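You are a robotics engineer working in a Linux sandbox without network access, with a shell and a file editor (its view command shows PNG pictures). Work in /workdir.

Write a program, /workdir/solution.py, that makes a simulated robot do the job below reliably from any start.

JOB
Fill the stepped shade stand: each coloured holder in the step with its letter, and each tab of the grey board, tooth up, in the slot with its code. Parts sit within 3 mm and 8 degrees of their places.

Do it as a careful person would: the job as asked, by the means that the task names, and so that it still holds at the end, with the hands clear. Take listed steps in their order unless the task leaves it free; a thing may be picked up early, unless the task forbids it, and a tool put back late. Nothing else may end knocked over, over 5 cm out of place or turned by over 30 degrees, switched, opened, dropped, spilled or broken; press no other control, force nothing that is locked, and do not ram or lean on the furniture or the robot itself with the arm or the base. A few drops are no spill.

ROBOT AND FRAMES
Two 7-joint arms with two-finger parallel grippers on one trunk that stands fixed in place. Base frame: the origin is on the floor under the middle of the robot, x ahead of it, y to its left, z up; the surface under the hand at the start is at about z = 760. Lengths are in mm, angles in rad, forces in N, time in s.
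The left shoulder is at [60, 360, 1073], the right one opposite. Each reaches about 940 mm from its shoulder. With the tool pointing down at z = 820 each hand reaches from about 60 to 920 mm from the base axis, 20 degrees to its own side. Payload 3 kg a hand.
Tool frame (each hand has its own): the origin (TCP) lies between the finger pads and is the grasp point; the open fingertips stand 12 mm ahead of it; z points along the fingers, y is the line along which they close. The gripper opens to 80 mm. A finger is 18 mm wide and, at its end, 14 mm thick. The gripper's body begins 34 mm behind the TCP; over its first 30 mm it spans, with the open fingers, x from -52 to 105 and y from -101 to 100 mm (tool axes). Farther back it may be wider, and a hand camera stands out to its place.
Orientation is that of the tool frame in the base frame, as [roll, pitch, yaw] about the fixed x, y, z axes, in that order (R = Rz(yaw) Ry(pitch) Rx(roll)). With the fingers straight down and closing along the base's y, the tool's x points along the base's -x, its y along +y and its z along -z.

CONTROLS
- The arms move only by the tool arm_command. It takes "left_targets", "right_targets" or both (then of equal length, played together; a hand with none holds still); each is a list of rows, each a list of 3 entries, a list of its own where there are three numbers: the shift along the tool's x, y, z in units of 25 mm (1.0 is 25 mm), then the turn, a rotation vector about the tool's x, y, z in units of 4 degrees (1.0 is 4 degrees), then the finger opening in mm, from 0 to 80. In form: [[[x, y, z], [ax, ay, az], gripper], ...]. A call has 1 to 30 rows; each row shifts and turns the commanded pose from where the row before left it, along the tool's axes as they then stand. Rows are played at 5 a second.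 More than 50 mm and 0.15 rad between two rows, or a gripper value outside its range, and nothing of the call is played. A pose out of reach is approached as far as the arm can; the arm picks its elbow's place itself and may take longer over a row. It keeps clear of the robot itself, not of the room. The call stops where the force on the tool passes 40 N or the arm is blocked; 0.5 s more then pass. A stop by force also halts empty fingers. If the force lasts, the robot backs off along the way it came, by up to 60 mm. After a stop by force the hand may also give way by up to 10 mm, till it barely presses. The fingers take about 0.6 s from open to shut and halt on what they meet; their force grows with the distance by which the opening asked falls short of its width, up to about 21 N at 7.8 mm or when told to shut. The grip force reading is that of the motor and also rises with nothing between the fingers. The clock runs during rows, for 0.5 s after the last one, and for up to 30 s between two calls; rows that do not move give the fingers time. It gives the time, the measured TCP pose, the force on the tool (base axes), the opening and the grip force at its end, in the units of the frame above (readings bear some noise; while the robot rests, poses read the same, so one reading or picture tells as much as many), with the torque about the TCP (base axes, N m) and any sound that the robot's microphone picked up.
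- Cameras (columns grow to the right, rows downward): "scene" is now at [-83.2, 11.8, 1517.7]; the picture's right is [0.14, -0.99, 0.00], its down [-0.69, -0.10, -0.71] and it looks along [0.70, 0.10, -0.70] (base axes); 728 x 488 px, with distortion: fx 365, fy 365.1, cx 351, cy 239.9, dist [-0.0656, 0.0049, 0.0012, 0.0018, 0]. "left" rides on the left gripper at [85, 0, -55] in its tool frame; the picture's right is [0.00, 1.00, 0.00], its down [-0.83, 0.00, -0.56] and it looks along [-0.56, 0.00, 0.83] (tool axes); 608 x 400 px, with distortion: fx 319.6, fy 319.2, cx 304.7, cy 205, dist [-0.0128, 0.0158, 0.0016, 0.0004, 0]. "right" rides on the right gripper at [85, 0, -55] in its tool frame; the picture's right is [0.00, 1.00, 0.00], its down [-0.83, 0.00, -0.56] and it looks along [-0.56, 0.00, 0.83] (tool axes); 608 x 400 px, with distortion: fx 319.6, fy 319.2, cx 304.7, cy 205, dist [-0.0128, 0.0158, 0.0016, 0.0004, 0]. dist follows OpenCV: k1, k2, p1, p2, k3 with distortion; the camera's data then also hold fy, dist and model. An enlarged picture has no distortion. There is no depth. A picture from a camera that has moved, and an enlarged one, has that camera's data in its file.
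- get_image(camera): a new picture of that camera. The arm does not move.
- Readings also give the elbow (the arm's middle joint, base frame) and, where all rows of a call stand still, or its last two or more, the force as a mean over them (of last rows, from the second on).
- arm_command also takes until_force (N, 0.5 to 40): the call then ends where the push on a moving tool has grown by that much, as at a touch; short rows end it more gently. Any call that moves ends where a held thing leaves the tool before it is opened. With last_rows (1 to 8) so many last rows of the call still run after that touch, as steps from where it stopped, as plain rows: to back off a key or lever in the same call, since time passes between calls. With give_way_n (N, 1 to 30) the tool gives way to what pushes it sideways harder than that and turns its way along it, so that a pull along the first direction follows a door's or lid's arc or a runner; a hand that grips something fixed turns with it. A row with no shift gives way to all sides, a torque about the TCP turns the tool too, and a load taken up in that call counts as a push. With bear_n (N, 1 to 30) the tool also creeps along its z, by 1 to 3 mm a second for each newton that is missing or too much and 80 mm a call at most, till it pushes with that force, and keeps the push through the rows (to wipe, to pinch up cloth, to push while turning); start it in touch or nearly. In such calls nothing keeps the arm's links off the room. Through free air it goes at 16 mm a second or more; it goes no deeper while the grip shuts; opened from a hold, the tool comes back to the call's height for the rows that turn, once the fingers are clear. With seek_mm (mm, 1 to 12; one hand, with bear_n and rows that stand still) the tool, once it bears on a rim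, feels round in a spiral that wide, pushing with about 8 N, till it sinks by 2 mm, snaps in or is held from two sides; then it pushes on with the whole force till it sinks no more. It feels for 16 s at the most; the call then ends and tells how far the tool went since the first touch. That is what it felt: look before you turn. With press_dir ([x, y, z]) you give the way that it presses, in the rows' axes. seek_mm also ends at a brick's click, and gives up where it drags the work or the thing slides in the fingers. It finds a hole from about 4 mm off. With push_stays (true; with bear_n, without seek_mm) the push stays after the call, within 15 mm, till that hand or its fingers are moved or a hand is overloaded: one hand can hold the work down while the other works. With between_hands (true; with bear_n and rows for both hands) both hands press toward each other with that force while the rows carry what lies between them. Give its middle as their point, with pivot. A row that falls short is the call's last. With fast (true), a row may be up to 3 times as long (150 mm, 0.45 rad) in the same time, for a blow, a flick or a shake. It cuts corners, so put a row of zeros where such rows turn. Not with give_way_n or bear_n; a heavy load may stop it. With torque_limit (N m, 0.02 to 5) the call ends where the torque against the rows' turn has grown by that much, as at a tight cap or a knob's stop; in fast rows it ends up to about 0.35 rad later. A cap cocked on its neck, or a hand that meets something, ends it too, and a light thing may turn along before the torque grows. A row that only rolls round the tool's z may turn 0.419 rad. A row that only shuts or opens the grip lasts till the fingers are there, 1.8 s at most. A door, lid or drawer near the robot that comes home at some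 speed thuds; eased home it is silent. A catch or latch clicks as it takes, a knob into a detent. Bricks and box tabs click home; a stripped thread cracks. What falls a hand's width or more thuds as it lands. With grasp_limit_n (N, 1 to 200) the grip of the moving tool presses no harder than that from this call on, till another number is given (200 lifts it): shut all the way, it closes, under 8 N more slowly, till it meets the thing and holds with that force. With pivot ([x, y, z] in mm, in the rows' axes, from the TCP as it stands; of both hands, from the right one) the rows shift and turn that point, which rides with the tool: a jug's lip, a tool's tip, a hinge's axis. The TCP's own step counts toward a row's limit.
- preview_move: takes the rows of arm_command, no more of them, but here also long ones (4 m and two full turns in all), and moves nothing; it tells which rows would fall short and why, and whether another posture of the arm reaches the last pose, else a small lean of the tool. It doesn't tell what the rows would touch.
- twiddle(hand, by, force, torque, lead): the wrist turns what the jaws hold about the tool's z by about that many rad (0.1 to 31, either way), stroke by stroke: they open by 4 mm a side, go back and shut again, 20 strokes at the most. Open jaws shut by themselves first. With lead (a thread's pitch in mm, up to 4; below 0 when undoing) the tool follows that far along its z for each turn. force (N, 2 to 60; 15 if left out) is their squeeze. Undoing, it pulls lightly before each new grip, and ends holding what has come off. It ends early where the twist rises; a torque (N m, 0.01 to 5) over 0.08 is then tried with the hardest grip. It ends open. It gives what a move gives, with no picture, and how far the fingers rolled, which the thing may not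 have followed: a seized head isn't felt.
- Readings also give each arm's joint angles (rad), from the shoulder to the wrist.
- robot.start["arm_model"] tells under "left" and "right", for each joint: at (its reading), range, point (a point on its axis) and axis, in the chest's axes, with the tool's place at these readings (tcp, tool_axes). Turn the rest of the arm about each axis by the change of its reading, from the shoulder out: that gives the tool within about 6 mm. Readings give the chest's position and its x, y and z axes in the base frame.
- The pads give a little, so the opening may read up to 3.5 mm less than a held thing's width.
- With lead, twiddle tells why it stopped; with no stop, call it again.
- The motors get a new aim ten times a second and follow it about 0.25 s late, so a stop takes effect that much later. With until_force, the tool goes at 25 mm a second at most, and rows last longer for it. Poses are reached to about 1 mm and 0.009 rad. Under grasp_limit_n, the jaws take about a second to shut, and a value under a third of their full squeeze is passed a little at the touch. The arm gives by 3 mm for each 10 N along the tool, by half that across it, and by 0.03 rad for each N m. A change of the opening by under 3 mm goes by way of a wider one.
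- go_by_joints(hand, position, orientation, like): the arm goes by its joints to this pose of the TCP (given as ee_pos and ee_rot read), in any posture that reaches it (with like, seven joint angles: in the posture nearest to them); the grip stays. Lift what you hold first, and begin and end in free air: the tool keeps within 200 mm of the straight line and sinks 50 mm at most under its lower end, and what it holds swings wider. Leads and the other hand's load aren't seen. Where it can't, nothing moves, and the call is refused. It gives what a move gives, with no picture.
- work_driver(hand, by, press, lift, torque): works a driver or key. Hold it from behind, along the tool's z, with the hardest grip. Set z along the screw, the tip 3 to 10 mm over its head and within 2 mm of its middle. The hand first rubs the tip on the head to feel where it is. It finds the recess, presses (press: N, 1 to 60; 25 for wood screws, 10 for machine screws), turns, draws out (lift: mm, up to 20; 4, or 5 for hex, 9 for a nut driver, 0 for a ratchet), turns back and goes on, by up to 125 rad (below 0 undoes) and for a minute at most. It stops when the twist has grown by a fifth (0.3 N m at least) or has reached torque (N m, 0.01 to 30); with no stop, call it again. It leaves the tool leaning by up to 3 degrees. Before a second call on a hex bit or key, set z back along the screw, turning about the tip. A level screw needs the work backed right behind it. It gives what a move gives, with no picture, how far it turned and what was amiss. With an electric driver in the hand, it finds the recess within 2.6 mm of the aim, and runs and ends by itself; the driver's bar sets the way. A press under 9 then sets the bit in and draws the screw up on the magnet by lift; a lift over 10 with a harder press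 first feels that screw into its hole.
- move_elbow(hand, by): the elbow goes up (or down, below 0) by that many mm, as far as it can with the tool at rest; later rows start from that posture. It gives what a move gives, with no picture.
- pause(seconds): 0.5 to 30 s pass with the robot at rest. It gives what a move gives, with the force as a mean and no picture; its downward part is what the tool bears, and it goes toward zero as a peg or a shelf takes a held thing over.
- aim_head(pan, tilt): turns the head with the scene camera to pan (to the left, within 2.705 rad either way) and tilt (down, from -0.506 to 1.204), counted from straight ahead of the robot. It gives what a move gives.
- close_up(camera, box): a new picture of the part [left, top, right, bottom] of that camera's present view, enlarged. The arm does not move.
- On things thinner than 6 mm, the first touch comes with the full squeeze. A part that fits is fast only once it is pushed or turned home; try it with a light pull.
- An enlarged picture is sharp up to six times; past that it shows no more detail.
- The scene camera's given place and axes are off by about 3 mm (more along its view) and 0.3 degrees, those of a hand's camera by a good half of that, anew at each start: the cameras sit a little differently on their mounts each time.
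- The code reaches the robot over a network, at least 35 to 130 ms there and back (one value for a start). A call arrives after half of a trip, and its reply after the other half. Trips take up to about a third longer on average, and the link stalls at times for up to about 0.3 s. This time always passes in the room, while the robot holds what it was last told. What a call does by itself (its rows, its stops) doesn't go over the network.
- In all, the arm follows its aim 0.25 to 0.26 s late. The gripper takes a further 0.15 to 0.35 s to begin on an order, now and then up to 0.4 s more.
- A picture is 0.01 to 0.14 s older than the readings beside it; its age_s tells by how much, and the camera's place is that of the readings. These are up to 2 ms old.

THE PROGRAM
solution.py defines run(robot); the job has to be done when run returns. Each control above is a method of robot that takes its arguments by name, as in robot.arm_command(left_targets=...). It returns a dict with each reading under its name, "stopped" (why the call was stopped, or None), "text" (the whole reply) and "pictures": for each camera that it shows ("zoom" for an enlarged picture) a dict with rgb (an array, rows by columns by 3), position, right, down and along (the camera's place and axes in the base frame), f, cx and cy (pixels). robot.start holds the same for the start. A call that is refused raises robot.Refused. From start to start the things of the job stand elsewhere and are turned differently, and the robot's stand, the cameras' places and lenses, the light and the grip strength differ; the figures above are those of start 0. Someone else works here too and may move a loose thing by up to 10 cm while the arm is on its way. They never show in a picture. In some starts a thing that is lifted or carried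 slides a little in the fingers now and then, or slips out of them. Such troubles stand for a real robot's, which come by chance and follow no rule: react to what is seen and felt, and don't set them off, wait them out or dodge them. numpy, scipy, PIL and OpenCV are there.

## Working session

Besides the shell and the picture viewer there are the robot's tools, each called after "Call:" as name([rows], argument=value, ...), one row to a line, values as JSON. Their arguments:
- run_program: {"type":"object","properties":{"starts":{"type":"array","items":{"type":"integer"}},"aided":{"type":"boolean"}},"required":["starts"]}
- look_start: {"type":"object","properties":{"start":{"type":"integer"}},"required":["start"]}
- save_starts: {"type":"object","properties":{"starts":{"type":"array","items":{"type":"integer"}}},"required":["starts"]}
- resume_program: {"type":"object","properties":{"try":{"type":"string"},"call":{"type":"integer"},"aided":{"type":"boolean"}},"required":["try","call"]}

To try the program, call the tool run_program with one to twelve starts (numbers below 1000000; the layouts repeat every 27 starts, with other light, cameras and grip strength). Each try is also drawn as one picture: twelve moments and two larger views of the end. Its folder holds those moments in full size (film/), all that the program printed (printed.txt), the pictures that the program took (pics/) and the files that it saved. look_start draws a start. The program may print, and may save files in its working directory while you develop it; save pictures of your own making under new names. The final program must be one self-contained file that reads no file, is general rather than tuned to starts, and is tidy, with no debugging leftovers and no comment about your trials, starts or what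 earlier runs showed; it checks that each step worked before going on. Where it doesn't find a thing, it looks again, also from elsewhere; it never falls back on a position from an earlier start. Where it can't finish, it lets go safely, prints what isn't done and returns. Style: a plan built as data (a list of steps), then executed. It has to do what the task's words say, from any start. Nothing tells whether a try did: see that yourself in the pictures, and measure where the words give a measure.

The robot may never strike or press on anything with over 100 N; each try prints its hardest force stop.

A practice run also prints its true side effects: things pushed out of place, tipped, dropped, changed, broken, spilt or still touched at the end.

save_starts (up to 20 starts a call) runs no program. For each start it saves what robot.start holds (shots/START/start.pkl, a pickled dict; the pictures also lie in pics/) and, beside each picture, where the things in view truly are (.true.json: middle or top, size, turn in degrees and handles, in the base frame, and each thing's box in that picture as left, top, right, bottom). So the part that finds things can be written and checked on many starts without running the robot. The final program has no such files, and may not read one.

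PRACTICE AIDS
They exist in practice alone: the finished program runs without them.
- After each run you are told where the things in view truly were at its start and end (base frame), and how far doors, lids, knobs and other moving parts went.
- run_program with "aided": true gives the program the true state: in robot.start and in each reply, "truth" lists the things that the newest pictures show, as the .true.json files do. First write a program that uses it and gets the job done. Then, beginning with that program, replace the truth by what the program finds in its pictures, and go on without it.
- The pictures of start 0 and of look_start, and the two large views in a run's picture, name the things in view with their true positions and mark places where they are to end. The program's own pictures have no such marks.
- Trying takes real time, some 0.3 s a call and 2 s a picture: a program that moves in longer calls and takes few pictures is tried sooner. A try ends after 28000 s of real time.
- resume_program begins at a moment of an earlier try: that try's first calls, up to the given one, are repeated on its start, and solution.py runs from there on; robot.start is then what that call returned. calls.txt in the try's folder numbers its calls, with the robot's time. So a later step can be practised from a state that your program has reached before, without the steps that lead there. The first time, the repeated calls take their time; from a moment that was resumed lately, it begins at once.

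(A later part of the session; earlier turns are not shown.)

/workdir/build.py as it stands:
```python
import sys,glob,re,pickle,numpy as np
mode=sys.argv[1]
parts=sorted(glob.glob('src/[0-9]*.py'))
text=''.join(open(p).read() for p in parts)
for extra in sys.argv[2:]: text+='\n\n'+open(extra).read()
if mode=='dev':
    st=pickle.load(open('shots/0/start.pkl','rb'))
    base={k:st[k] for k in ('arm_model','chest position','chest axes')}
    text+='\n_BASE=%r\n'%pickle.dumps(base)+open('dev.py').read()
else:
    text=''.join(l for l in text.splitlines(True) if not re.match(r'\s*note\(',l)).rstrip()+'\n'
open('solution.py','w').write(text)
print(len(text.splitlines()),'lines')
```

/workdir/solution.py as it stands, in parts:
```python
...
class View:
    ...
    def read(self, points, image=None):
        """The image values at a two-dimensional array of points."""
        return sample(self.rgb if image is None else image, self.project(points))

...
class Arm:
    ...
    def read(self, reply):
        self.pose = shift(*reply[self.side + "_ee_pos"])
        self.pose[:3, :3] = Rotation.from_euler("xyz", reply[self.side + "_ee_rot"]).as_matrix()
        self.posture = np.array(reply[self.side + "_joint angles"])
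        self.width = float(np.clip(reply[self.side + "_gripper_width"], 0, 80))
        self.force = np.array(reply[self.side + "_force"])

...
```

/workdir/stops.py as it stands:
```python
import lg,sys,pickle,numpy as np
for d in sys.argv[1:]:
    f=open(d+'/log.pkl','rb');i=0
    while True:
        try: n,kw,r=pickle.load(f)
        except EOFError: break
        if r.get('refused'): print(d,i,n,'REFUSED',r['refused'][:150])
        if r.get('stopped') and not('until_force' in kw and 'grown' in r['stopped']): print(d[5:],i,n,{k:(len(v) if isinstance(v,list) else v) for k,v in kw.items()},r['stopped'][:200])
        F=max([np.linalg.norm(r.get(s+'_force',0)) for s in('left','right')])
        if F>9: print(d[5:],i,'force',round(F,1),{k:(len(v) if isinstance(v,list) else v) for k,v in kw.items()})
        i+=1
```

Call:
run_program(starts=[319,322,324,325,329,337,338,341])

```text
start 319: the program ran to its end; ended at 725 s after 363 calls; force stops 0; side effects: none; picture: runs/026_start319/film.png
truly, at the start (base frame, mm): sample tab middle [698.0, 152.0, 794.0], turned -90.0 degrees; sample tab middle [750.0, 186.0, 794.0], turned -90.0 degrees; sample tab middle [698.0, -98.0, 794.0], turned -90.0 degrees; sample tab middle [750.0, -132.0, 794.0], turned -90.0 degrees; tab holder middle [582.0, -141.0, 777.0], turned -108.0 degrees; sample tab middle [698.0, -166.0, 794.0], turned -90.0 degrees; sample tab middle [750.0, 118.0, 794.0], turned -90.0 degrees; sample tab middle [750.0, -166.0, 794.0], turned -90.0 degrees; sample tab middle [698.0, 186.0, 794.0], turned -90.0 degrees; tab holder middle [650.0, 224.0, 777.0], turned 106.0 degrees; sample tab middle [750.0, -98.0, 794.0], turned -90.0 degrees; sample tab middle [698.0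, -132.0, 794.0], turned -90.0 degrees; sample tab middle [698.0, 118.0, 794.0], turned -90.0 degrees; sample tab middle [750.0, 152.0, 794.0], turned -90.0 degrees; tab holder middle [615.0, 10.0, 778.0], turned -90.0 degrees; pink flask lid middle [738.0, -343.0, 975.0], turned -90.0 degrees
truly, at the end (base frame, mm): sample tab middle [690.0, 47.0, 814.0], turned -90.0 degrees; sample tab middle [690.0, 22.0, 814.0], turned -90.0 degrees; sample tab middle [690.0, -3.0, 814.0], turned -91.0 degrees; sample tab middle [690.0, -28.0, 814.0], turned -90.0 degrees; tab holder middle [684.0, 10.0, 788.0], turned -90.0 degrees; sample tab middle [728.0, 47.0, 825.0], turned -90.0 degrees; sample tab middle [727.0, 22.0, 825.0], turned -90.0 degrees; sample tab middle [728.0, -3.0, 825.0], turned -90.0 degrees; sample tab middle [728.0, -28.0, 825.0], turned -90.0 degrees; tab holder middle [722.0, 10.0, 799.0], turned -90.0 degrees; sample tab middle [766.0, 47.0, 836.0], turned -90.0 degrees; sample tab middle [766.0, 22.0, 836.0], turned -90.0 degrees; sample tab middle [766.0, -2.0, 836.0], turned -90.0 degrees; sample tab middle [766.0, -27.0, 836.0], turned -90.0 degrees; tab holder middle [760.0, 10.0, 810.0], turned -90.0 degrees; pink flask lid middle [738.0, -343.0, 975.0], turned -90.0 degrees
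truly, parts that move: lamp head turns from 0 (shut) to 35 (open) degrees: -0 at the start, -0 to -0 on the way, -0 at the end; lamp button slides from 0 (shut) to 3 (open) mm: -0 at the start, -0 to -0 on the way, -0 at the end; powder jar lid turns from 0 (shut) to 170 (open) degrees: 128 at the start, 128 to 128 on the way, 128 at the end; tweezers slide lock slides from 0 (shut) to 80 (open) mm: 0 at the start, 0 to 0 on the way, 0 at the end
All holders and tabs are in their places.

start 322: the program ran to its end; ended at 699 s after 354 calls; force stops 0; side effects: none; picture: runs/026_start322/film.png
truly, at the start (base frame, mm): sample tab middle [648.0, 152.0, 794.0], turned -90.0 degrees; sample tab middle [700.0, 186.0, 794.0], turned -90.0 degrees; sample tab middle [648.0, -98.0, 794.0], turned -90.0 degrees; sample tab middle [700.0, -132.0, 794.0], turned -90.0 degrees; tab holder middle [580.0, -290.0, 772.0], turned -167.0 degrees; sample tab middle [648.0, -166.0, 794.0], turned -90.0 degrees; sample tab middle [700.0, 118.0, 794.0], turned -90.0 degrees; sample tab middle [700.0, -166.0, 794.0], turned -90.0 degrees; sample tab middle [648.0, 186.0, 794.0], turned -90.0 degrees; tab holder middle [599.0, 145.0, 778.0], turned 116.0 degrees; sample tab middle [700.0, -98.0, 794.0], turned -90.0 degrees; sample tab middle [648.0, -132.0, 794.0], turned -90.0 degrees; sample tab middle [648.0, 118.0, 794.0], turned -90.0 degrees; sample tab middle [700.0, 152.0, 794.0], turned -90.0 degrees; tab holder middle [585.0, -3.0, 778.0], turned 95.0 degrees; pink flask lid middle [688.0, -343.0, 975.0], turned -90.0 degrees
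truly, at the end (base frame, mm): sample tab middle [640.0, 47.0, 814.0], turned -90.0 degrees; sample tab middle [639.0, 22.0, 814.0], turned -90.0 degrees; sample tab middle [640.0, -3.0, 814.0], turned -90.0 degrees; sample tab middle [640.0, -28.0, 814.0], turned -90.0 degrees; tab holder middle [634.0, 10.0, 788.0], turned -90.0 degrees; sample tab middle [678.0, 48.0, 825.0], turned -90.0 degrees; sample tab middle [678.0, 23.0, 825.0], turned -90.0 degrees; sample tab middle [678.0, -2.0, 825.0], turned -90.0 degrees; sample tab middle [678.0, -27.0, 825.0], turned -90.0 degrees; tab holder middle [672.0, 10.0, 799.0], turned -90.0 degrees; sample tab middle [716.0, 48.0, 836.0], turned -90.0 degrees; sample tab middle [716.0, 23.0, 836.0], turned -90.0 degrees; sample tab middle [717.0, -2.0, 836.0], turned -90.0 degrees; sample tab middle [715.0, -27.0, 836.0], turned -89.0 degrees; tab holder middle [710.0, 10.0, 810.0], turned -90.0 degrees; pink flask lid middle [688.0, -343.0, 975.0], turned -90.0 degrees
truly, parts that move: lamp head turns from 0 (shut) to 35 (open) degrees: -0 at the start, -0 to -0 on the way, -0 at the end; lamp button slides from 0 (shut) to 3 (open) mm: -0 at the start, -0 to -0 on the way, -0 at the end; powder jar lid turns from 0 (shut) to 170 (open) degrees: 128 at the start, 128 to 128 on the way, 128 at the end; tweezers slide lock slides from 0 (shut) to 80 (open) mm: 0 at the start, 0 to 0 on the way, 0 at the end
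All holders and tabs are in their places.

start 324: the program ran to its end; ended at 627 s after 325 calls; force stops 0; side effects: none; picture: runs/026_start324/film.png
truly, at the start (base frame, mm): sample tab middle [648.0, 252.0, 794.0], turned -90.0 degrees; sample tab middle [700.0, 286.0, 794.0], turned -90.0 degrees; sample tab middle [648.0, 2.0, 794.0], turned -90.0 degrees; sample tab middle [700.0, -32.0, 794.0], turned -90.0 degrees; tab holder middle [636.0, -125.0, 772.0], turned -14.0 degrees; sample tab middle [648.0, -66.0, 794.0], turned -90.0 degrees; sample tab middle [700.0, 218.0, 794.0], turned -90.0 degrees; sample tab middle [700.0, -66.0, 794.0], turned -90.0 degrees; sample tab middle [648.0, 286.0, 794.0], turned -90.0 degrees; tab holder middle [560.0, 320.0, 777.0], turned 135.0 degrees; sample tab middle [700.0, 2.0, 794.0], turned -90.0 degrees; sample tab middle [648.0, -32.0, 794.0], turned -90.0 degrees; sample tab middle [648.0, 218.0, 794.0], turned -90.0 degrees; sample tab middle [700.0, 252.0, 794.0], turned -90.0 degrees; tab holder middle [565.0, 110.0, 778.0], turned -90.0 degrees; pink flask lid middle [688.0, -243.0, 975.0], turned -90.0 degrees
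truly, at the end (base frame, mm): sample tab middle [640.0, 147.0, 814.0], turned -91.0 degrees; sample tab middle [640.0, 122.0, 814.0], turned -90.0 degrees; sample tab middle [640.0, 97.0, 814.0], turned -90.0 degrees; sample tab middle [640.0, 72.0, 814.0], turned -90.0 degrees; tab holder middle [634.0, 110.0, 788.0], turned -90.0 degrees; sample tab middle [678.0, 148.0, 825.0], turned -90.0 degrees; sample tab middle [678.0, 123.0, 825.0], turned -90.0 degrees; sample tab middle [678.0, 98.0, 825.0], turned -90.0 degrees; sample tab middle [678.0, 73.0, 825.0], turned -90.0 degrees; tab holder middle [672.0, 110.0, 799.0], turned -90.0 degrees; sample tab middle [716.0, 148.0, 836.0], turned -90.0 degrees; sample tab middle [716.0, 123.0, 836.0], turned -90.0 degrees; sample tab middle [716.0, 98.0, 836.0], turned -90.0 degrees; sample tab middle [716.0, 73.0, 836.0], turned -89.0 degrees; tab holder middle [710.0, 110.0, 810.0], turned -90.0 degrees; pink flask lid middle [688.0, -243.0, 975.0], turned -90.0 degrees
truly, parts that move: lamp head turns from 0 (shut) to 35 (open) degrees: -0 at the start, -0 to -0 on the way, -0 at the end; lamp button slides from 0 (shut) to 3 (open) mm: -0 at the start, -0 to -0 on the way, -0 at the end; powder jar lid turns from 0 (shut) to 170 (open) degrees: 128 at the start, 128 to 128 on the way, 128 at the end; tweezers slide lock slides from 0 (shut) to 80 (open) mm: 0 at the start, 0 to 0 on the way, 0 at the end
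holder C: holder C is not properly between the fingers
All holders and tabs are in their places.

start 325: the program ran to its end; ended at 860 s after 378 calls; force stops 0; side effects: none; picture: runs/026_start325/film.png
truly, at the start (base frame, mm): sample tab middle [648.0, 102.0, 794.0], turned -90.0 degrees; sample tab middle [700.0, 136.0, 794.0], turned -90.0 degrees; sample tab middle [648.0, -148.0, 794.0], turned -90.0 degrees; sample tab middle [700.0, -182.0, 794.0], turned -90.0 degrees; tab holder middle [584.0, -252.0, 777.0], turned -96.0 degrees; sample tab middle [648.0, -216.0, 794.0], turned -90.0 degrees; sample tab middle [700.0, 68.0, 794.0], turned -90.0 degrees; sample tab middle [700.0, -216.0, 794.0], turned -90.0 degrees; sample tab middle [648.0, 136.0, 794.0], turned -90.0 degrees; tab holder middle [506.0, 76.0, 772.0], turned -77.0 degrees; sample tab middle [700.0, -148.0, 794.0], turned -90.0 degrees; sample tab middle [648.0, -182.0, 794.0], turned -90.0 degrees; sample tab middle [648.0, 68.0, 794.0], turned -90.0 degrees; sample tab middle [700.0, 102.0, 794.0], turned -90.0 degrees; tab holder middle [575.0, -84.0, 778.0], turned -84.0 degrees; lamp head middle [723.0, 390.0, 1257.0], turned to -0.0 degrees (shut 0.0, open 35.0)
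truly, at the end (base frame, mm): sample tab middle [640.0, -3.0, 814.0], turned -90.0 degrees; sample tab middle [640.0, -28.0, 814.0], turned -90.0 degrees; sample tab middle [640.0, -53.0, 814.0], turned -90.0 degrees; sample tab middle [640.0, -78.0, 814.0], turned -90.0 degrees; tab holder middle [634.0, -40.0, 788.0], turned -90.0 degrees; sample tab middle [678.0, -2.0, 825.0], turned -90.0 degrees; sample tab middle [678.0, -27.0, 825.0], turned -90.0 degrees; sample tab middle [678.0, -53.0, 825.0], turned -90.0 degrees; sample tab middle [678.0, -77.0, 825.0], turned -90.0 degrees; tab holder middle [672.0, -40.0, 799.0], turned -90.0 degrees; sample tab middle [716.0, -3.0, 836.0], turned -90.0 degrees; sample tab middle [716.0, -28.0, 836.0], turned -90.0 degrees; sample tab middle [716.0, -53.0, 836.0], turned -90.0 degrees; sample tab middle [716.0, -78.0, 836.0], turned -90.0 degrees; tab holder middle [710.0, -40.0, 810.0], turned -90.0 degrees; pink flask lid middle [688.0, -393.0, 975.0], turned -90.0 degrees
truly, parts that move: lamp head turns from 0 (shut) to 35 (open) degrees: -0 at the start, -0 to -0 on the way, -0 at the end; powder jar lid turns from 0 (shut) to 170 (open) degrees: 128 at the start, 128 to 128 on the way, 128 at the end; tweezers slide lock slides from 0 (shut) to 80 (open) mm: 0 at the start, 0 to 0 on the way, 0 at the end
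holder A: holder A is not properly between the fingers
All holders and tabs are in their places.

start 329: the program ran to its end; ended at 674 s after 347 calls; force stops 0; side effects: none; picture: runs/026_start329/film.png
truly, at the start (base frame, mm): sample tab middle [748.0, 252.0, 794.0], turned -90.0 degrees; sample tab middle [800.0, 286.0, 794.0], turned -90.0 degrees; sample tab middle [748.0, 2.0, 794.0], turned -90.0 degrees; sample tab middle [800.0, -32.0, 794.0], turned -90.0 degrees; tab holder middle [691.0, -62.0, 778.0], turned -72.0 degrees; sample tab middle [748.0, -66.0, 794.0], turned -90.0 degrees; sample tab middle [800.0, 218.0, 794.0], turned -90.0 degrees; sample tab middle [800.0, -66.0, 794.0], turned -90.0 degrees; sample tab middle [748.0, 286.0, 794.0], turned -90.0 degrees; tab holder middle [694.0, 332.0, 776.0], turned 110.0 degrees; sample tab middle [800.0, 2.0, 794.0], turned -90.0 degrees; sample tab middle [748.0, -32.0, 794.0], turned -90.0 degrees; sample tab middle [748.0, 218.0, 794.0], turned -90.0 degrees; sample tab middle [800.0, 252.0, 794.0], turned -90.0 degrees; tab holder middle [653.0, 65.0, 778.0], turned -139.0 degrees; pink flask lid middle [788.0, -243.0, 975.0], turned -90.0 degrees
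truly, at the end (base frame, mm): sample tab middle [739.0, 148.0, 814.0], turned -90.0 degrees; sample tab middle [741.0, 123.0, 814.0], turned -90.0 degrees; sample tab middle [740.0, 98.0, 814.0], turned -90.0 degrees; sample tab middle [740.0, 73.0, 814.0], turned -90.0 degrees; tab holder middle [734.0, 110.0, 788.0], turned -90.0 degrees; sample tab middle [778.0, 148.0, 825.0], turned -90.0 degrees; sample tab middle [778.0, 123.0, 825.0], turned -89.0 degrees; sample tab middle [778.0, 98.0, 825.0], turned -90.0 degrees; sample tab middle [778.0, 73.0, 825.0], turned -90.0 degrees; tab holder middle [772.0, 110.0, 799.0], turned -90.0 degrees; sample tab middle [816.0, 147.0, 836.0], turned -90.0 degrees; sample tab middle [816.0, 122.0, 836.0], turned -90.0 degrees; sample tab middle [816.0, 97.0, 836.0], turned -90.0 degrees; sample tab middle [816.0, 72.0, 836.0], turned -90.0 degrees; tab holder middle [810.0, 110.0, 810.0], turned -90.0 degrees
truly, parts that move: lamp head turns from 0 (shut) to 35 (open) degrees: -0 at the start, -0 to -0 on the way, -0 at the end; powder jar lid turns from 0 (shut) to 170 (open) degrees: 128 at the start, 128 to 128 on the way, 128 at the end; tweezers slide lock slides from 0 (shut) to 80 (open) mm: 0 at the start, 0 to 0 on the way, 0 at the end
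All holders and tabs are in their places.

start 337: the program ran to its end; ended at 703 s after 355 calls; force stops 0; side effects: none; picture: runs/026_start337/film.png
truly, at the start (base frame, mm): sample tab middle [698.0, 202.0, 794.0], turned -90.0 degrees; sample tab middle [750.0, 236.0, 794.0], turned -90.0 degrees; sample tab middle [698.0, -48.0, 794.0], turned -90.0 degrees; sample tab middle [750.0, -82.0, 794.0], turned -90.0 degrees; tab holder middle [642.0, -147.0, 778.0], turned 67.0 degrees; sample tab middle [698.0, -116.0, 794.0], turned -90.0 degrees; sample tab middle [750.0, 168.0, 794.0], turned -90.0 degrees; sample tab middle [750.0, -116.0, 794.0], turned -90.0 degrees; sample tab middle [698.0, 236.0, 794.0], turned -90.0 degrees; tab holder middle [739.0, 322.0, 772.0], turned 172.0 degrees; sample tab middle [750.0, -48.0, 794.0], turned -90.0 degrees; sample tab middle [698.0, -82.0, 794.0], turned -90.0 degrees; sample tab middle [698.0, 168.0, 794.0], turned -90.0 degrees; sample tab middle [750.0, 202.0, 794.0], turned -90.0 degrees; tab holder middle [615.0, 60.0, 778.0], turned -90.0 degrees; pink flask lid middle [738.0, -293.0, 975.0], turned -90.0 degrees
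truly, at the end (base frame, mm): sample tab middle [690.0, 98.0, 814.0], turned -90.0 degrees; sample tab middle [690.0, 73.0, 814.0], turned -90.0 degrees; sample tab middle [690.0, 48.0, 814.0], turned -90.0 degrees; sample tab middle [690.0, 23.0, 814.0], turned -90.0 degrees; tab holder middle [684.0, 60.0, 788.0], turned -90.0 degrees; sample tab middle [729.0, 97.0, 825.0], turned -90.0 degrees; sample tab middle [728.0, 73.0, 825.0], turned -90.0 degrees; sample tab middle [729.0, 48.0, 825.0], turned -90.0 degrees; sample tab middle [728.0, 22.0, 825.0], turned -90.0 degrees; tab holder middle [722.0, 60.0, 799.0], turned -90.0 degrees; sample tab middle [766.0, 98.0, 836.0], turned -90.0 degrees; sample tab middle [766.0, 72.0, 836.0], turned -90.0 degrees; sample tab middle [766.0, 48.0, 836.0], turned -90.0 degrees; sample tab middle [766.0, 23.0, 836.0], turned -90.0 degrees; tab holder middle [760.0, 60.0, 810.0], turned -90.0 degrees; pink flask lid middle [738.0, -293.0, 975.0], turned -90.0 degrees
truly, parts that move: lamp head turns from 0 (shut) to 35 (open) degrees: -0 at the start, -0 to -0 on the way, -0 at the end; lamp button slides from 0 (shut) to 3 (open) mm: -0 at the start, -0 to -0 on the way, -0 at the end; powder jar lid turns from 0 (shut) to 170 (open) degrees: 128 at the start, 128 to 128 on the way, 128 at the end; tweezers slide lock slides from 0 (shut) to 80 (open) mm: 0 at the start, 0 to 0 on the way, 0 at the end
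All holders and tabs are in their places.

start 338: the program ran to its end; ended at 690 s after 331 calls; force stops 0; side effects: none; picture: runs/026_start338/film.png
truly, at the start (base frame, mm): sample tab middle [748.0, 252.0, 794.0], turned -90.0 degrees; sample tab middle [800.0, 286.0, 794.0], turned -90.0 degrees; sample tab middle [748.0, 2.0, 794.0], turned -90.0 degrees; sample tab middle [800.0, -32.0, 794.0], turned -90.0 degrees; tab holder middle [666.0, -121.0, 776.0], turned 69.0 degrees; sample tab middle [748.0, -66.0, 794.0], turned -90.0 degrees; sample tab middle [800.0, 218.0, 794.0], turned -90.0 degrees; sample tab middle [800.0, -66.0, 794.0], turned -90.0 degrees; sample tab middle [748.0, 286.0, 794.0], turned -90.0 degrees; tab holder middle [788.0, 419.0, 772.0], turned 24.0 degrees; sample tab middle [800.0, 2.0, 794.0], turned -90.0 degrees; sample tab middle [748.0, -32.0, 794.0], turned -90.0 degrees; sample tab middle [748.0, 218.0, 794.0], turned -90.0 degrees; sample tab middle [800.0, 252.0, 794.0], turned -90.0 degrees; tab holder middle [665.0, 110.0, 778.0], turned -90.0 degrees; lamp head middle [823.0, 540.0, 1257.0], turned to -0.0 degrees (shut 0.0, open 35.0)
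truly, at the end (base frame, mm): sample tab middle [740.0, 147.0, 814.0], turned -90.0 degrees; sample tab middle [740.0, 122.0, 814.0], turned -90.0 degrees; sample tab middle [740.0, 97.0, 814.0], turned -90.0 degrees; sample tab middle [740.0, 72.0, 814.0], turned -90.0 degrees; tab holder middle [734.0, 110.0, 788.0], turned -90.0 degrees; sample tab middle [777.0, 148.0, 825.0], turned -90.0 degrees; sample tab middle [778.0, 123.0, 825.0], turned -90.0 degrees; sample tab middle [778.0, 98.0, 825.0], turned -90.0 degrees; sample tab middle [778.0, 73.0, 825.0], turned -90.0 degrees; tab holder middle [772.0, 110.0, 799.0], turned -90.0 degrees; sample tab middle [816.0, 148.0, 836.0], turned -90.0 degrees; sample tab middle [816.0, 123.0, 836.0], turned -90.0 degrees; sample tab middle [815.0, 98.0, 836.0], turned -90.0 degrees; sample tab middle [816.0, 73.0, 836.0], turned -90.0 degrees; tab holder middle [810.0, 111.0, 810.0], turned -90.0 degrees
truly, parts that move: lamp head turns from 0 (shut) to 35 (open) degrees: -0 at the start, -0 to -0 on the way, -0 at the end; lamp button slides from 0 (shut) to 3 (open) mm: -0 at the start, -0 to -0 on the way, -0 at the end; powder jar lid turns from 0 (shut) to 170 (open) degrees: 128 at the start, 128 to 128 on the way, 128 at the end; tweezers slide lock slides from 0 (shut) to 80 (open) mm: 0 at the start, 0 to 0 on the way, 0 at the end
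All holders and tabs are in their places.

start 341: the program ran to its end; ended at 893 s after 428 calls; force stops 0; side effects: none; picture: runs/026_start341/film.png
truly, at the start (base frame, mm): sample tab middle [748.0, 252.0, 794.0], turned -90.0 degrees; sample tab middle [800.0, 286.0, 794.0], turned -90.0 degrees; sample tab middle [748.0, 2.0, 794.0], turned -90.0 degrees; sample tab middle [800.0, -32.0, 794.0], turned -90.0 degrees; tab holder middle [687.0, -40.0, 778.0], turned -109.0 degrees; sample tab middle [748.0, -66.0, 794.0], turned -90.0 degrees; sample tab middle [800.0, 218.0, 794.0], turned -90.0 degrees; sample tab middle [800.0, -66.0, 794.0], turned -90.0 degrees; sample tab middle [748.0, 286.0, 794.0], turned -90.0 degrees; tab holder middle [661.0, 313.0, 778.0], turned 104.0 degrees; sample tab middle [800.0, 2.0, 794.0], turned -90.0 degrees; sample tab middle [748.0, -32.0, 794.0], turned -90.0 degrees; sample tab middle [748.0, 218.0, 794.0], turned -90.0 degrees; sample tab middle [800.0, 252.0, 794.0], turned -90.0 degrees; tab holder middle [769.0, -151.0, 772.0], turned 10.0 degrees; pink flask lid middle [788.0, -243.0, 975.0], turned -90.0 degrees
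truly, at the end (base frame, mm): sample tab middle [741.0, 148.0, 814.0], turned -90.0 degrees; sample tab middle [740.0, 123.0, 814.0], turned -90.0 degrees; sample tab middle [740.0, 98.0, 814.0], turned -90.0 degrees; sample tab middle [740.0, 73.0, 814.0], turned -90.0 degrees; tab holder middle [734.0, 110.0, 788.0], turned -90.0 degrees; sample tab middle [778.0, 147.0, 825.0], turned -90.0 degrees; sample tab middle [777.0, 122.0, 825.0], turned -90.0 degrees; sample tab middle [777.0, 97.0, 825.0], turned -90.0 degrees; sample tab middle [778.0, 72.0, 825.0], turned -90.0 degrees; tab holder middle [772.0, 110.0, 799.0], turned -90.0 degrees; sample tab middle [816.0, 147.0, 836.0], turned -90.0 degrees; sample tab middle [816.0, 123.0, 836.0], turned -90.0 degrees; sample tab middle [816.0, 98.0, 836.0], turned -90.0 degrees; sample tab middle [816.0, 73.0, 836.0], turned -90.0 degrees; tab holder middle [810.0, 110.0, 810.0], turned -90.0 degrees
truly, parts that move: lamp head turns from 0 (shut) to 35 (open) degrees: -0 at the start, -0 to -0 on the way, -0 at the end; powder jar lid turns from 0 (shut) to 170 (open) degrees: 128 at the start, 128 to 128 on the way, 128 at the end; tweezers slide lock slides from 0 (shut) to 80 (open) mm: 0 at the start, 0 to 0 on the way, 0 at the end
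holder A: the left arm stopped: stopped in row 7 (left hand): the held thing left the tool; the commanded pose is now the measured one
tab C1: tab C1 is not properly between the fingers
All holders and tabs are in their places.
```

```bash
cd /workdir; for d in runs/026_*; do echo $d $(grep -c "entered True" $d/notes.txt) $(grep -c "entered False" $d/notes.txt); grep -B1 -A3 "sought" $d/notes.txt | grep -E "sought|entered True|inspect" | cut -c1-130; done; python3 stops.py runs/026_* | grep -v "changed by as much\|it sank" | cut -c1-200 | head -20
```

```text
runs/026_start319 0 16
runs/026_start322 1 15
runs/026_start324 1 14
[317 t606.0] entered True [-0.4, 0.04, 14.2] [-0.6, 0.3, 0.1] 2.3
[318 t611.1] sought [2.01, -0.01, 0.1] [0.3, 0.2, 0.2] 2.3
[322 t618.0] inspect tab C4 0.89 [1.91, -0.09, 0.58] [-0.0, 0.05, -0.01]
runs/026_start325 0 16
runs/026_start329 0 16
runs/026_start337 3 13
[240 t485.6] entered True [0.77, -0.01, 11.59] [0.0, -0.7, -0.5] 8.9
[241 t494.7] sought [0.81, -1.53, -0.31] [-0.8, 0.8, -0.5] 8.9
[245 t499.9] inspect tab B3 0.89 [-0.12, -0.52, 0.32] [0.14, 0.19, 0.39]
[302 t603.1] entered True [0.53, 0.21, 14.36] [0.2, -0.7, 0.0] 2.1
[303 t608.4] sought [-0.59, 2.4, 0.16] [0.3, 0.0, -0.1] 2.1
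[308 t616.4] inspect tab C1 0.88 [0.79, 1.54, 0.43] [0.08, 2.75, 0.18]
runs/026_start338 1 15
runs/026_start341 5 12
[235 t545.9] entered True [1.04, -2.38, 14.25] [-0.5, -0.2, 1.2] 2.6
[236 t550.3] sought [0.65, 0.12, 0.15] [0.1, -0.4, -0.3] 2.6
[240 t557.5] inspect tab A2 0.94 [-1.13, -0.14, 0.48] [0.01, 0.09, 0.44]
[277 t616.6] entered True [0.64, 0.78, 9.19] [-2.4, 0.3, 0.1] 8.6
[278 t625.2] sought [1.42, -1.59, -1.71] [-2.3, 1.1, 0.8] 8.7
[282 t630.5] inspect tab C1 0.86 [-1.56, 0.04, 0.03] [-0.07, -3.29, 0.4]
[359 t769.4] entered True [1.38, -0.41, 12.77] [-0.1, 1.1, -0.4] 2.4
[360 t776.8] sought [-0.7, 0.8, -0.14] [2.6, 0.6, 0.4] 2.4
[364 t784.6] inspect tab C2 0.91 [-0.15, 0.43, 0.66] [0.09, 2.19, 0.59]
026_start341 109 arm_command {'left_targets': 7} stopped in row 7 (left hand): the held thing left the tool; the commanded pose is now the measured one
026_start341 126 force 9.6 {'left_targets': 2}
```

```bash
cd /workdir; for s in 324 325 341; do echo == $s; grep -B7 -A9 "TROUBLE" runs/026_start$s/notes.txt | grep -v "watch\|STEP\|way up\|makeshift\|rests" | cut -c1-150 | head -34; done
```

```text
== 324
[133 t278.8] carrier the stand 0.86 [0.3, -0.06, -0.01] 0.0
[133 t278.8] inspect holder B 0.89 [-0.05, -0.19, 0.17] [0.53, 0.14, 0.31]
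[133 t278.8] leg holder C left [0.0, 0.0, 28.0] [0.0, -0.0, -1.0] 24.0 [70.0, 0.0, 32.0]
[135 t284.4] hover holder C 0.85 [-0.4, -0.31, -0.48] [0.45, 2.21, 0.04]
[135 t284.4] both holder C [565.46, 110.06, 777.88] [-0.3, -1.54, -0.01]
[137 t288.7] gripped holder C 0.0 -0.75 0.18 [0.1, 0.9, 0.2]
[137 t288.7] TROUBLE holder C holder C is not properly between the fingers
[141 t294.8] inspect holder C 0.29 [-4.7, 0.97, -3.1] [3.66, -1.44, 0.21]
[141 t294.8] guess holder C [565.41, 110.07, 778.0]
[143 t297.7] search holder C 0.85 [560.43, 185.03, 776.67] [0.71, -1.19, 0.33]
[143 t297.7] leg holder C left [0.0, -20.0, 28.0] [0.0, -0.0, -1.0] 24.0 [70.0, 0.0, 32.0]
[145 t304.1] hover holder C 0.87 [-0.64, -0.47, 1.99] [0.34, 0.48, -0.2]
[145 t304.1] both holder C [559.79, 184.7, 779.18] [0.51, -0.84, 0.12]
== 325
[104 t302.7] leg holder A right [0.0, 0.0, 28.0] [0.0, 0.0, -1.0] 24.0 [-6.0, 0.0, 10.0]
[104 t302.7] detour [247.37, 0.0]
[108 t315.9] hover holder A 0.77 [-0.1, -0.42, 1.07] [2.15, 0.32, 0.77]
[108 t315.9] both holder A [584.32, -251.88, 777.33] [5.64, 0.44, -6.04]
[111 t321.3] gripped holder A 23.6 0.35 0.22 [-0.2, 0.5, 0.0]
[112 t323.0] TROUBLE holder A holder A is not properly between the fingers
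[116 t329.4] inspect holder A 0.11 [-3.98, 2.77, -3.24] [0.86, -2.78, 2.48]
[116 t329.4] guess holder A [584.02, -251.96, 778.0]
[118 t332.9] search holder A 0.87 [590.59, -254.07, 776.18] [4.37, -0.31, -4.42]
[118 t332.9] leg holder A right [0.0, 0.0, 28.0] [0.0, 0.0, -1.0] 24.0 [-6.0, 0.0, 10.0]
[120 t343.0] hover holder A 0.81 [-0.05, -0.62, 1.0] [0.73, 0.19, 0.53]
[120 t343.0] both holder A [590.27, -254.56, 776.91] [5.59, 0.16, -3.56]
== 341
[102 t212.8] search holder C 0.85 [768.32, -150.82, 775.3] [1.55, 1.08, 100.32]
[102 t212.8] leg holder A left [0.0, 0.0, 28.0] [0.0, -0.0, -1.0] 24.0 [-6.0, 0.0, 10.0]
[105 t224.1] hover holder A 0.82 [0.3, 0.11, -1.24] [1.05, 1.11, 0.54]
[105 t224.1] both holder A [687.25, -39.59, 778.54] [-0.58, -0.24, -19.13]
[107 t228.4] gripped holder A 23.8 -0.41 -0.76 [-0.7, -0.2, 0.8]
[109 t232.2] TROUBLE holder A the left arm stopped: stopped in row 7 (left hand): the held thing left the tool; the commanded pose is now the measured
[113 t238.4] inspect holder A 0.14 [-7.14, 4.52, -2.34] [-2.83, -0.41, -0.72]
[113 t238.4] guess holder A [733.98, 109.74, 778.0]
[115 t241.8] search holder A 0.68 [691.77, 26.31, 779.61] [-3.39, -90.7, -5.51]
[117 t271.6] search holder A 0.68 [732.06, 111.2, 778.53] [-175.09, -0.81, 2.52]
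--
[254 t581.4] leg tab C1 left [0.0, 0.0, 46.0] [0.13, 0.0, -0.99] 9.6 [8.0, 142.0, 0.0]
[257 t587.6] carrier the board 0.79 [-0.34, 0.03, 0.02] -0.0
[260 t592.5] gripped tab C1 8.2 0.13 0.18 [-0.5, 0.6, -0.8]
[261 t594.1] TROUBLE tab C1 tab C1 is not properly between the fingers
[265 t599.0] inspect tab C1 -0.1 [-2.55, -3.12, 1.05] [0.02, 2.2, -2.67]
[267 t601.6] inspect tab C1 0.79 [-1.64, 0.06, 0.11] [0.12, -1.34, 1.06]
[267 t601.6] leg tab C1 left [0.0, 0.0, 46.0] [0.13, 0.0, -0.99] 9.6 [8.0, 142.0, 0.0]
[269 t604.0] carrier the board 0.79 [-0.26, 0.03, 0.02] -0.0
[272 t608.9] gripped tab C1 8.7 -0.47 -0.12 [-0.1, 0.9, 0.1]
[275 t613.4] held tab C1 8.6 0.85 [-0.04, -0.08, -1.0] [-0.43, -0.2, -0.03]
```

```bash
cd /workdir; cp -r src src_026; python3 build.py final; cp solution.py exp/final_026.py; grep -n "note(\|open(\|pickle\|truth\|np.save" solution.py; python3 -c "
exec(open('solution.py').read()); print('ok', [s%27 for s in (1089,2000,3003,4008,5011,6013,7013,8015,9015,10016)])"
```

```text
2282 lines
1559:        truth = {part: (part.frame, part.berth) for part in berths}
1566:                part.frame, part.berth = truth[part]
ok [9, 2, 6, 12, 16, 19, 20, 23, 24, 26]
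```

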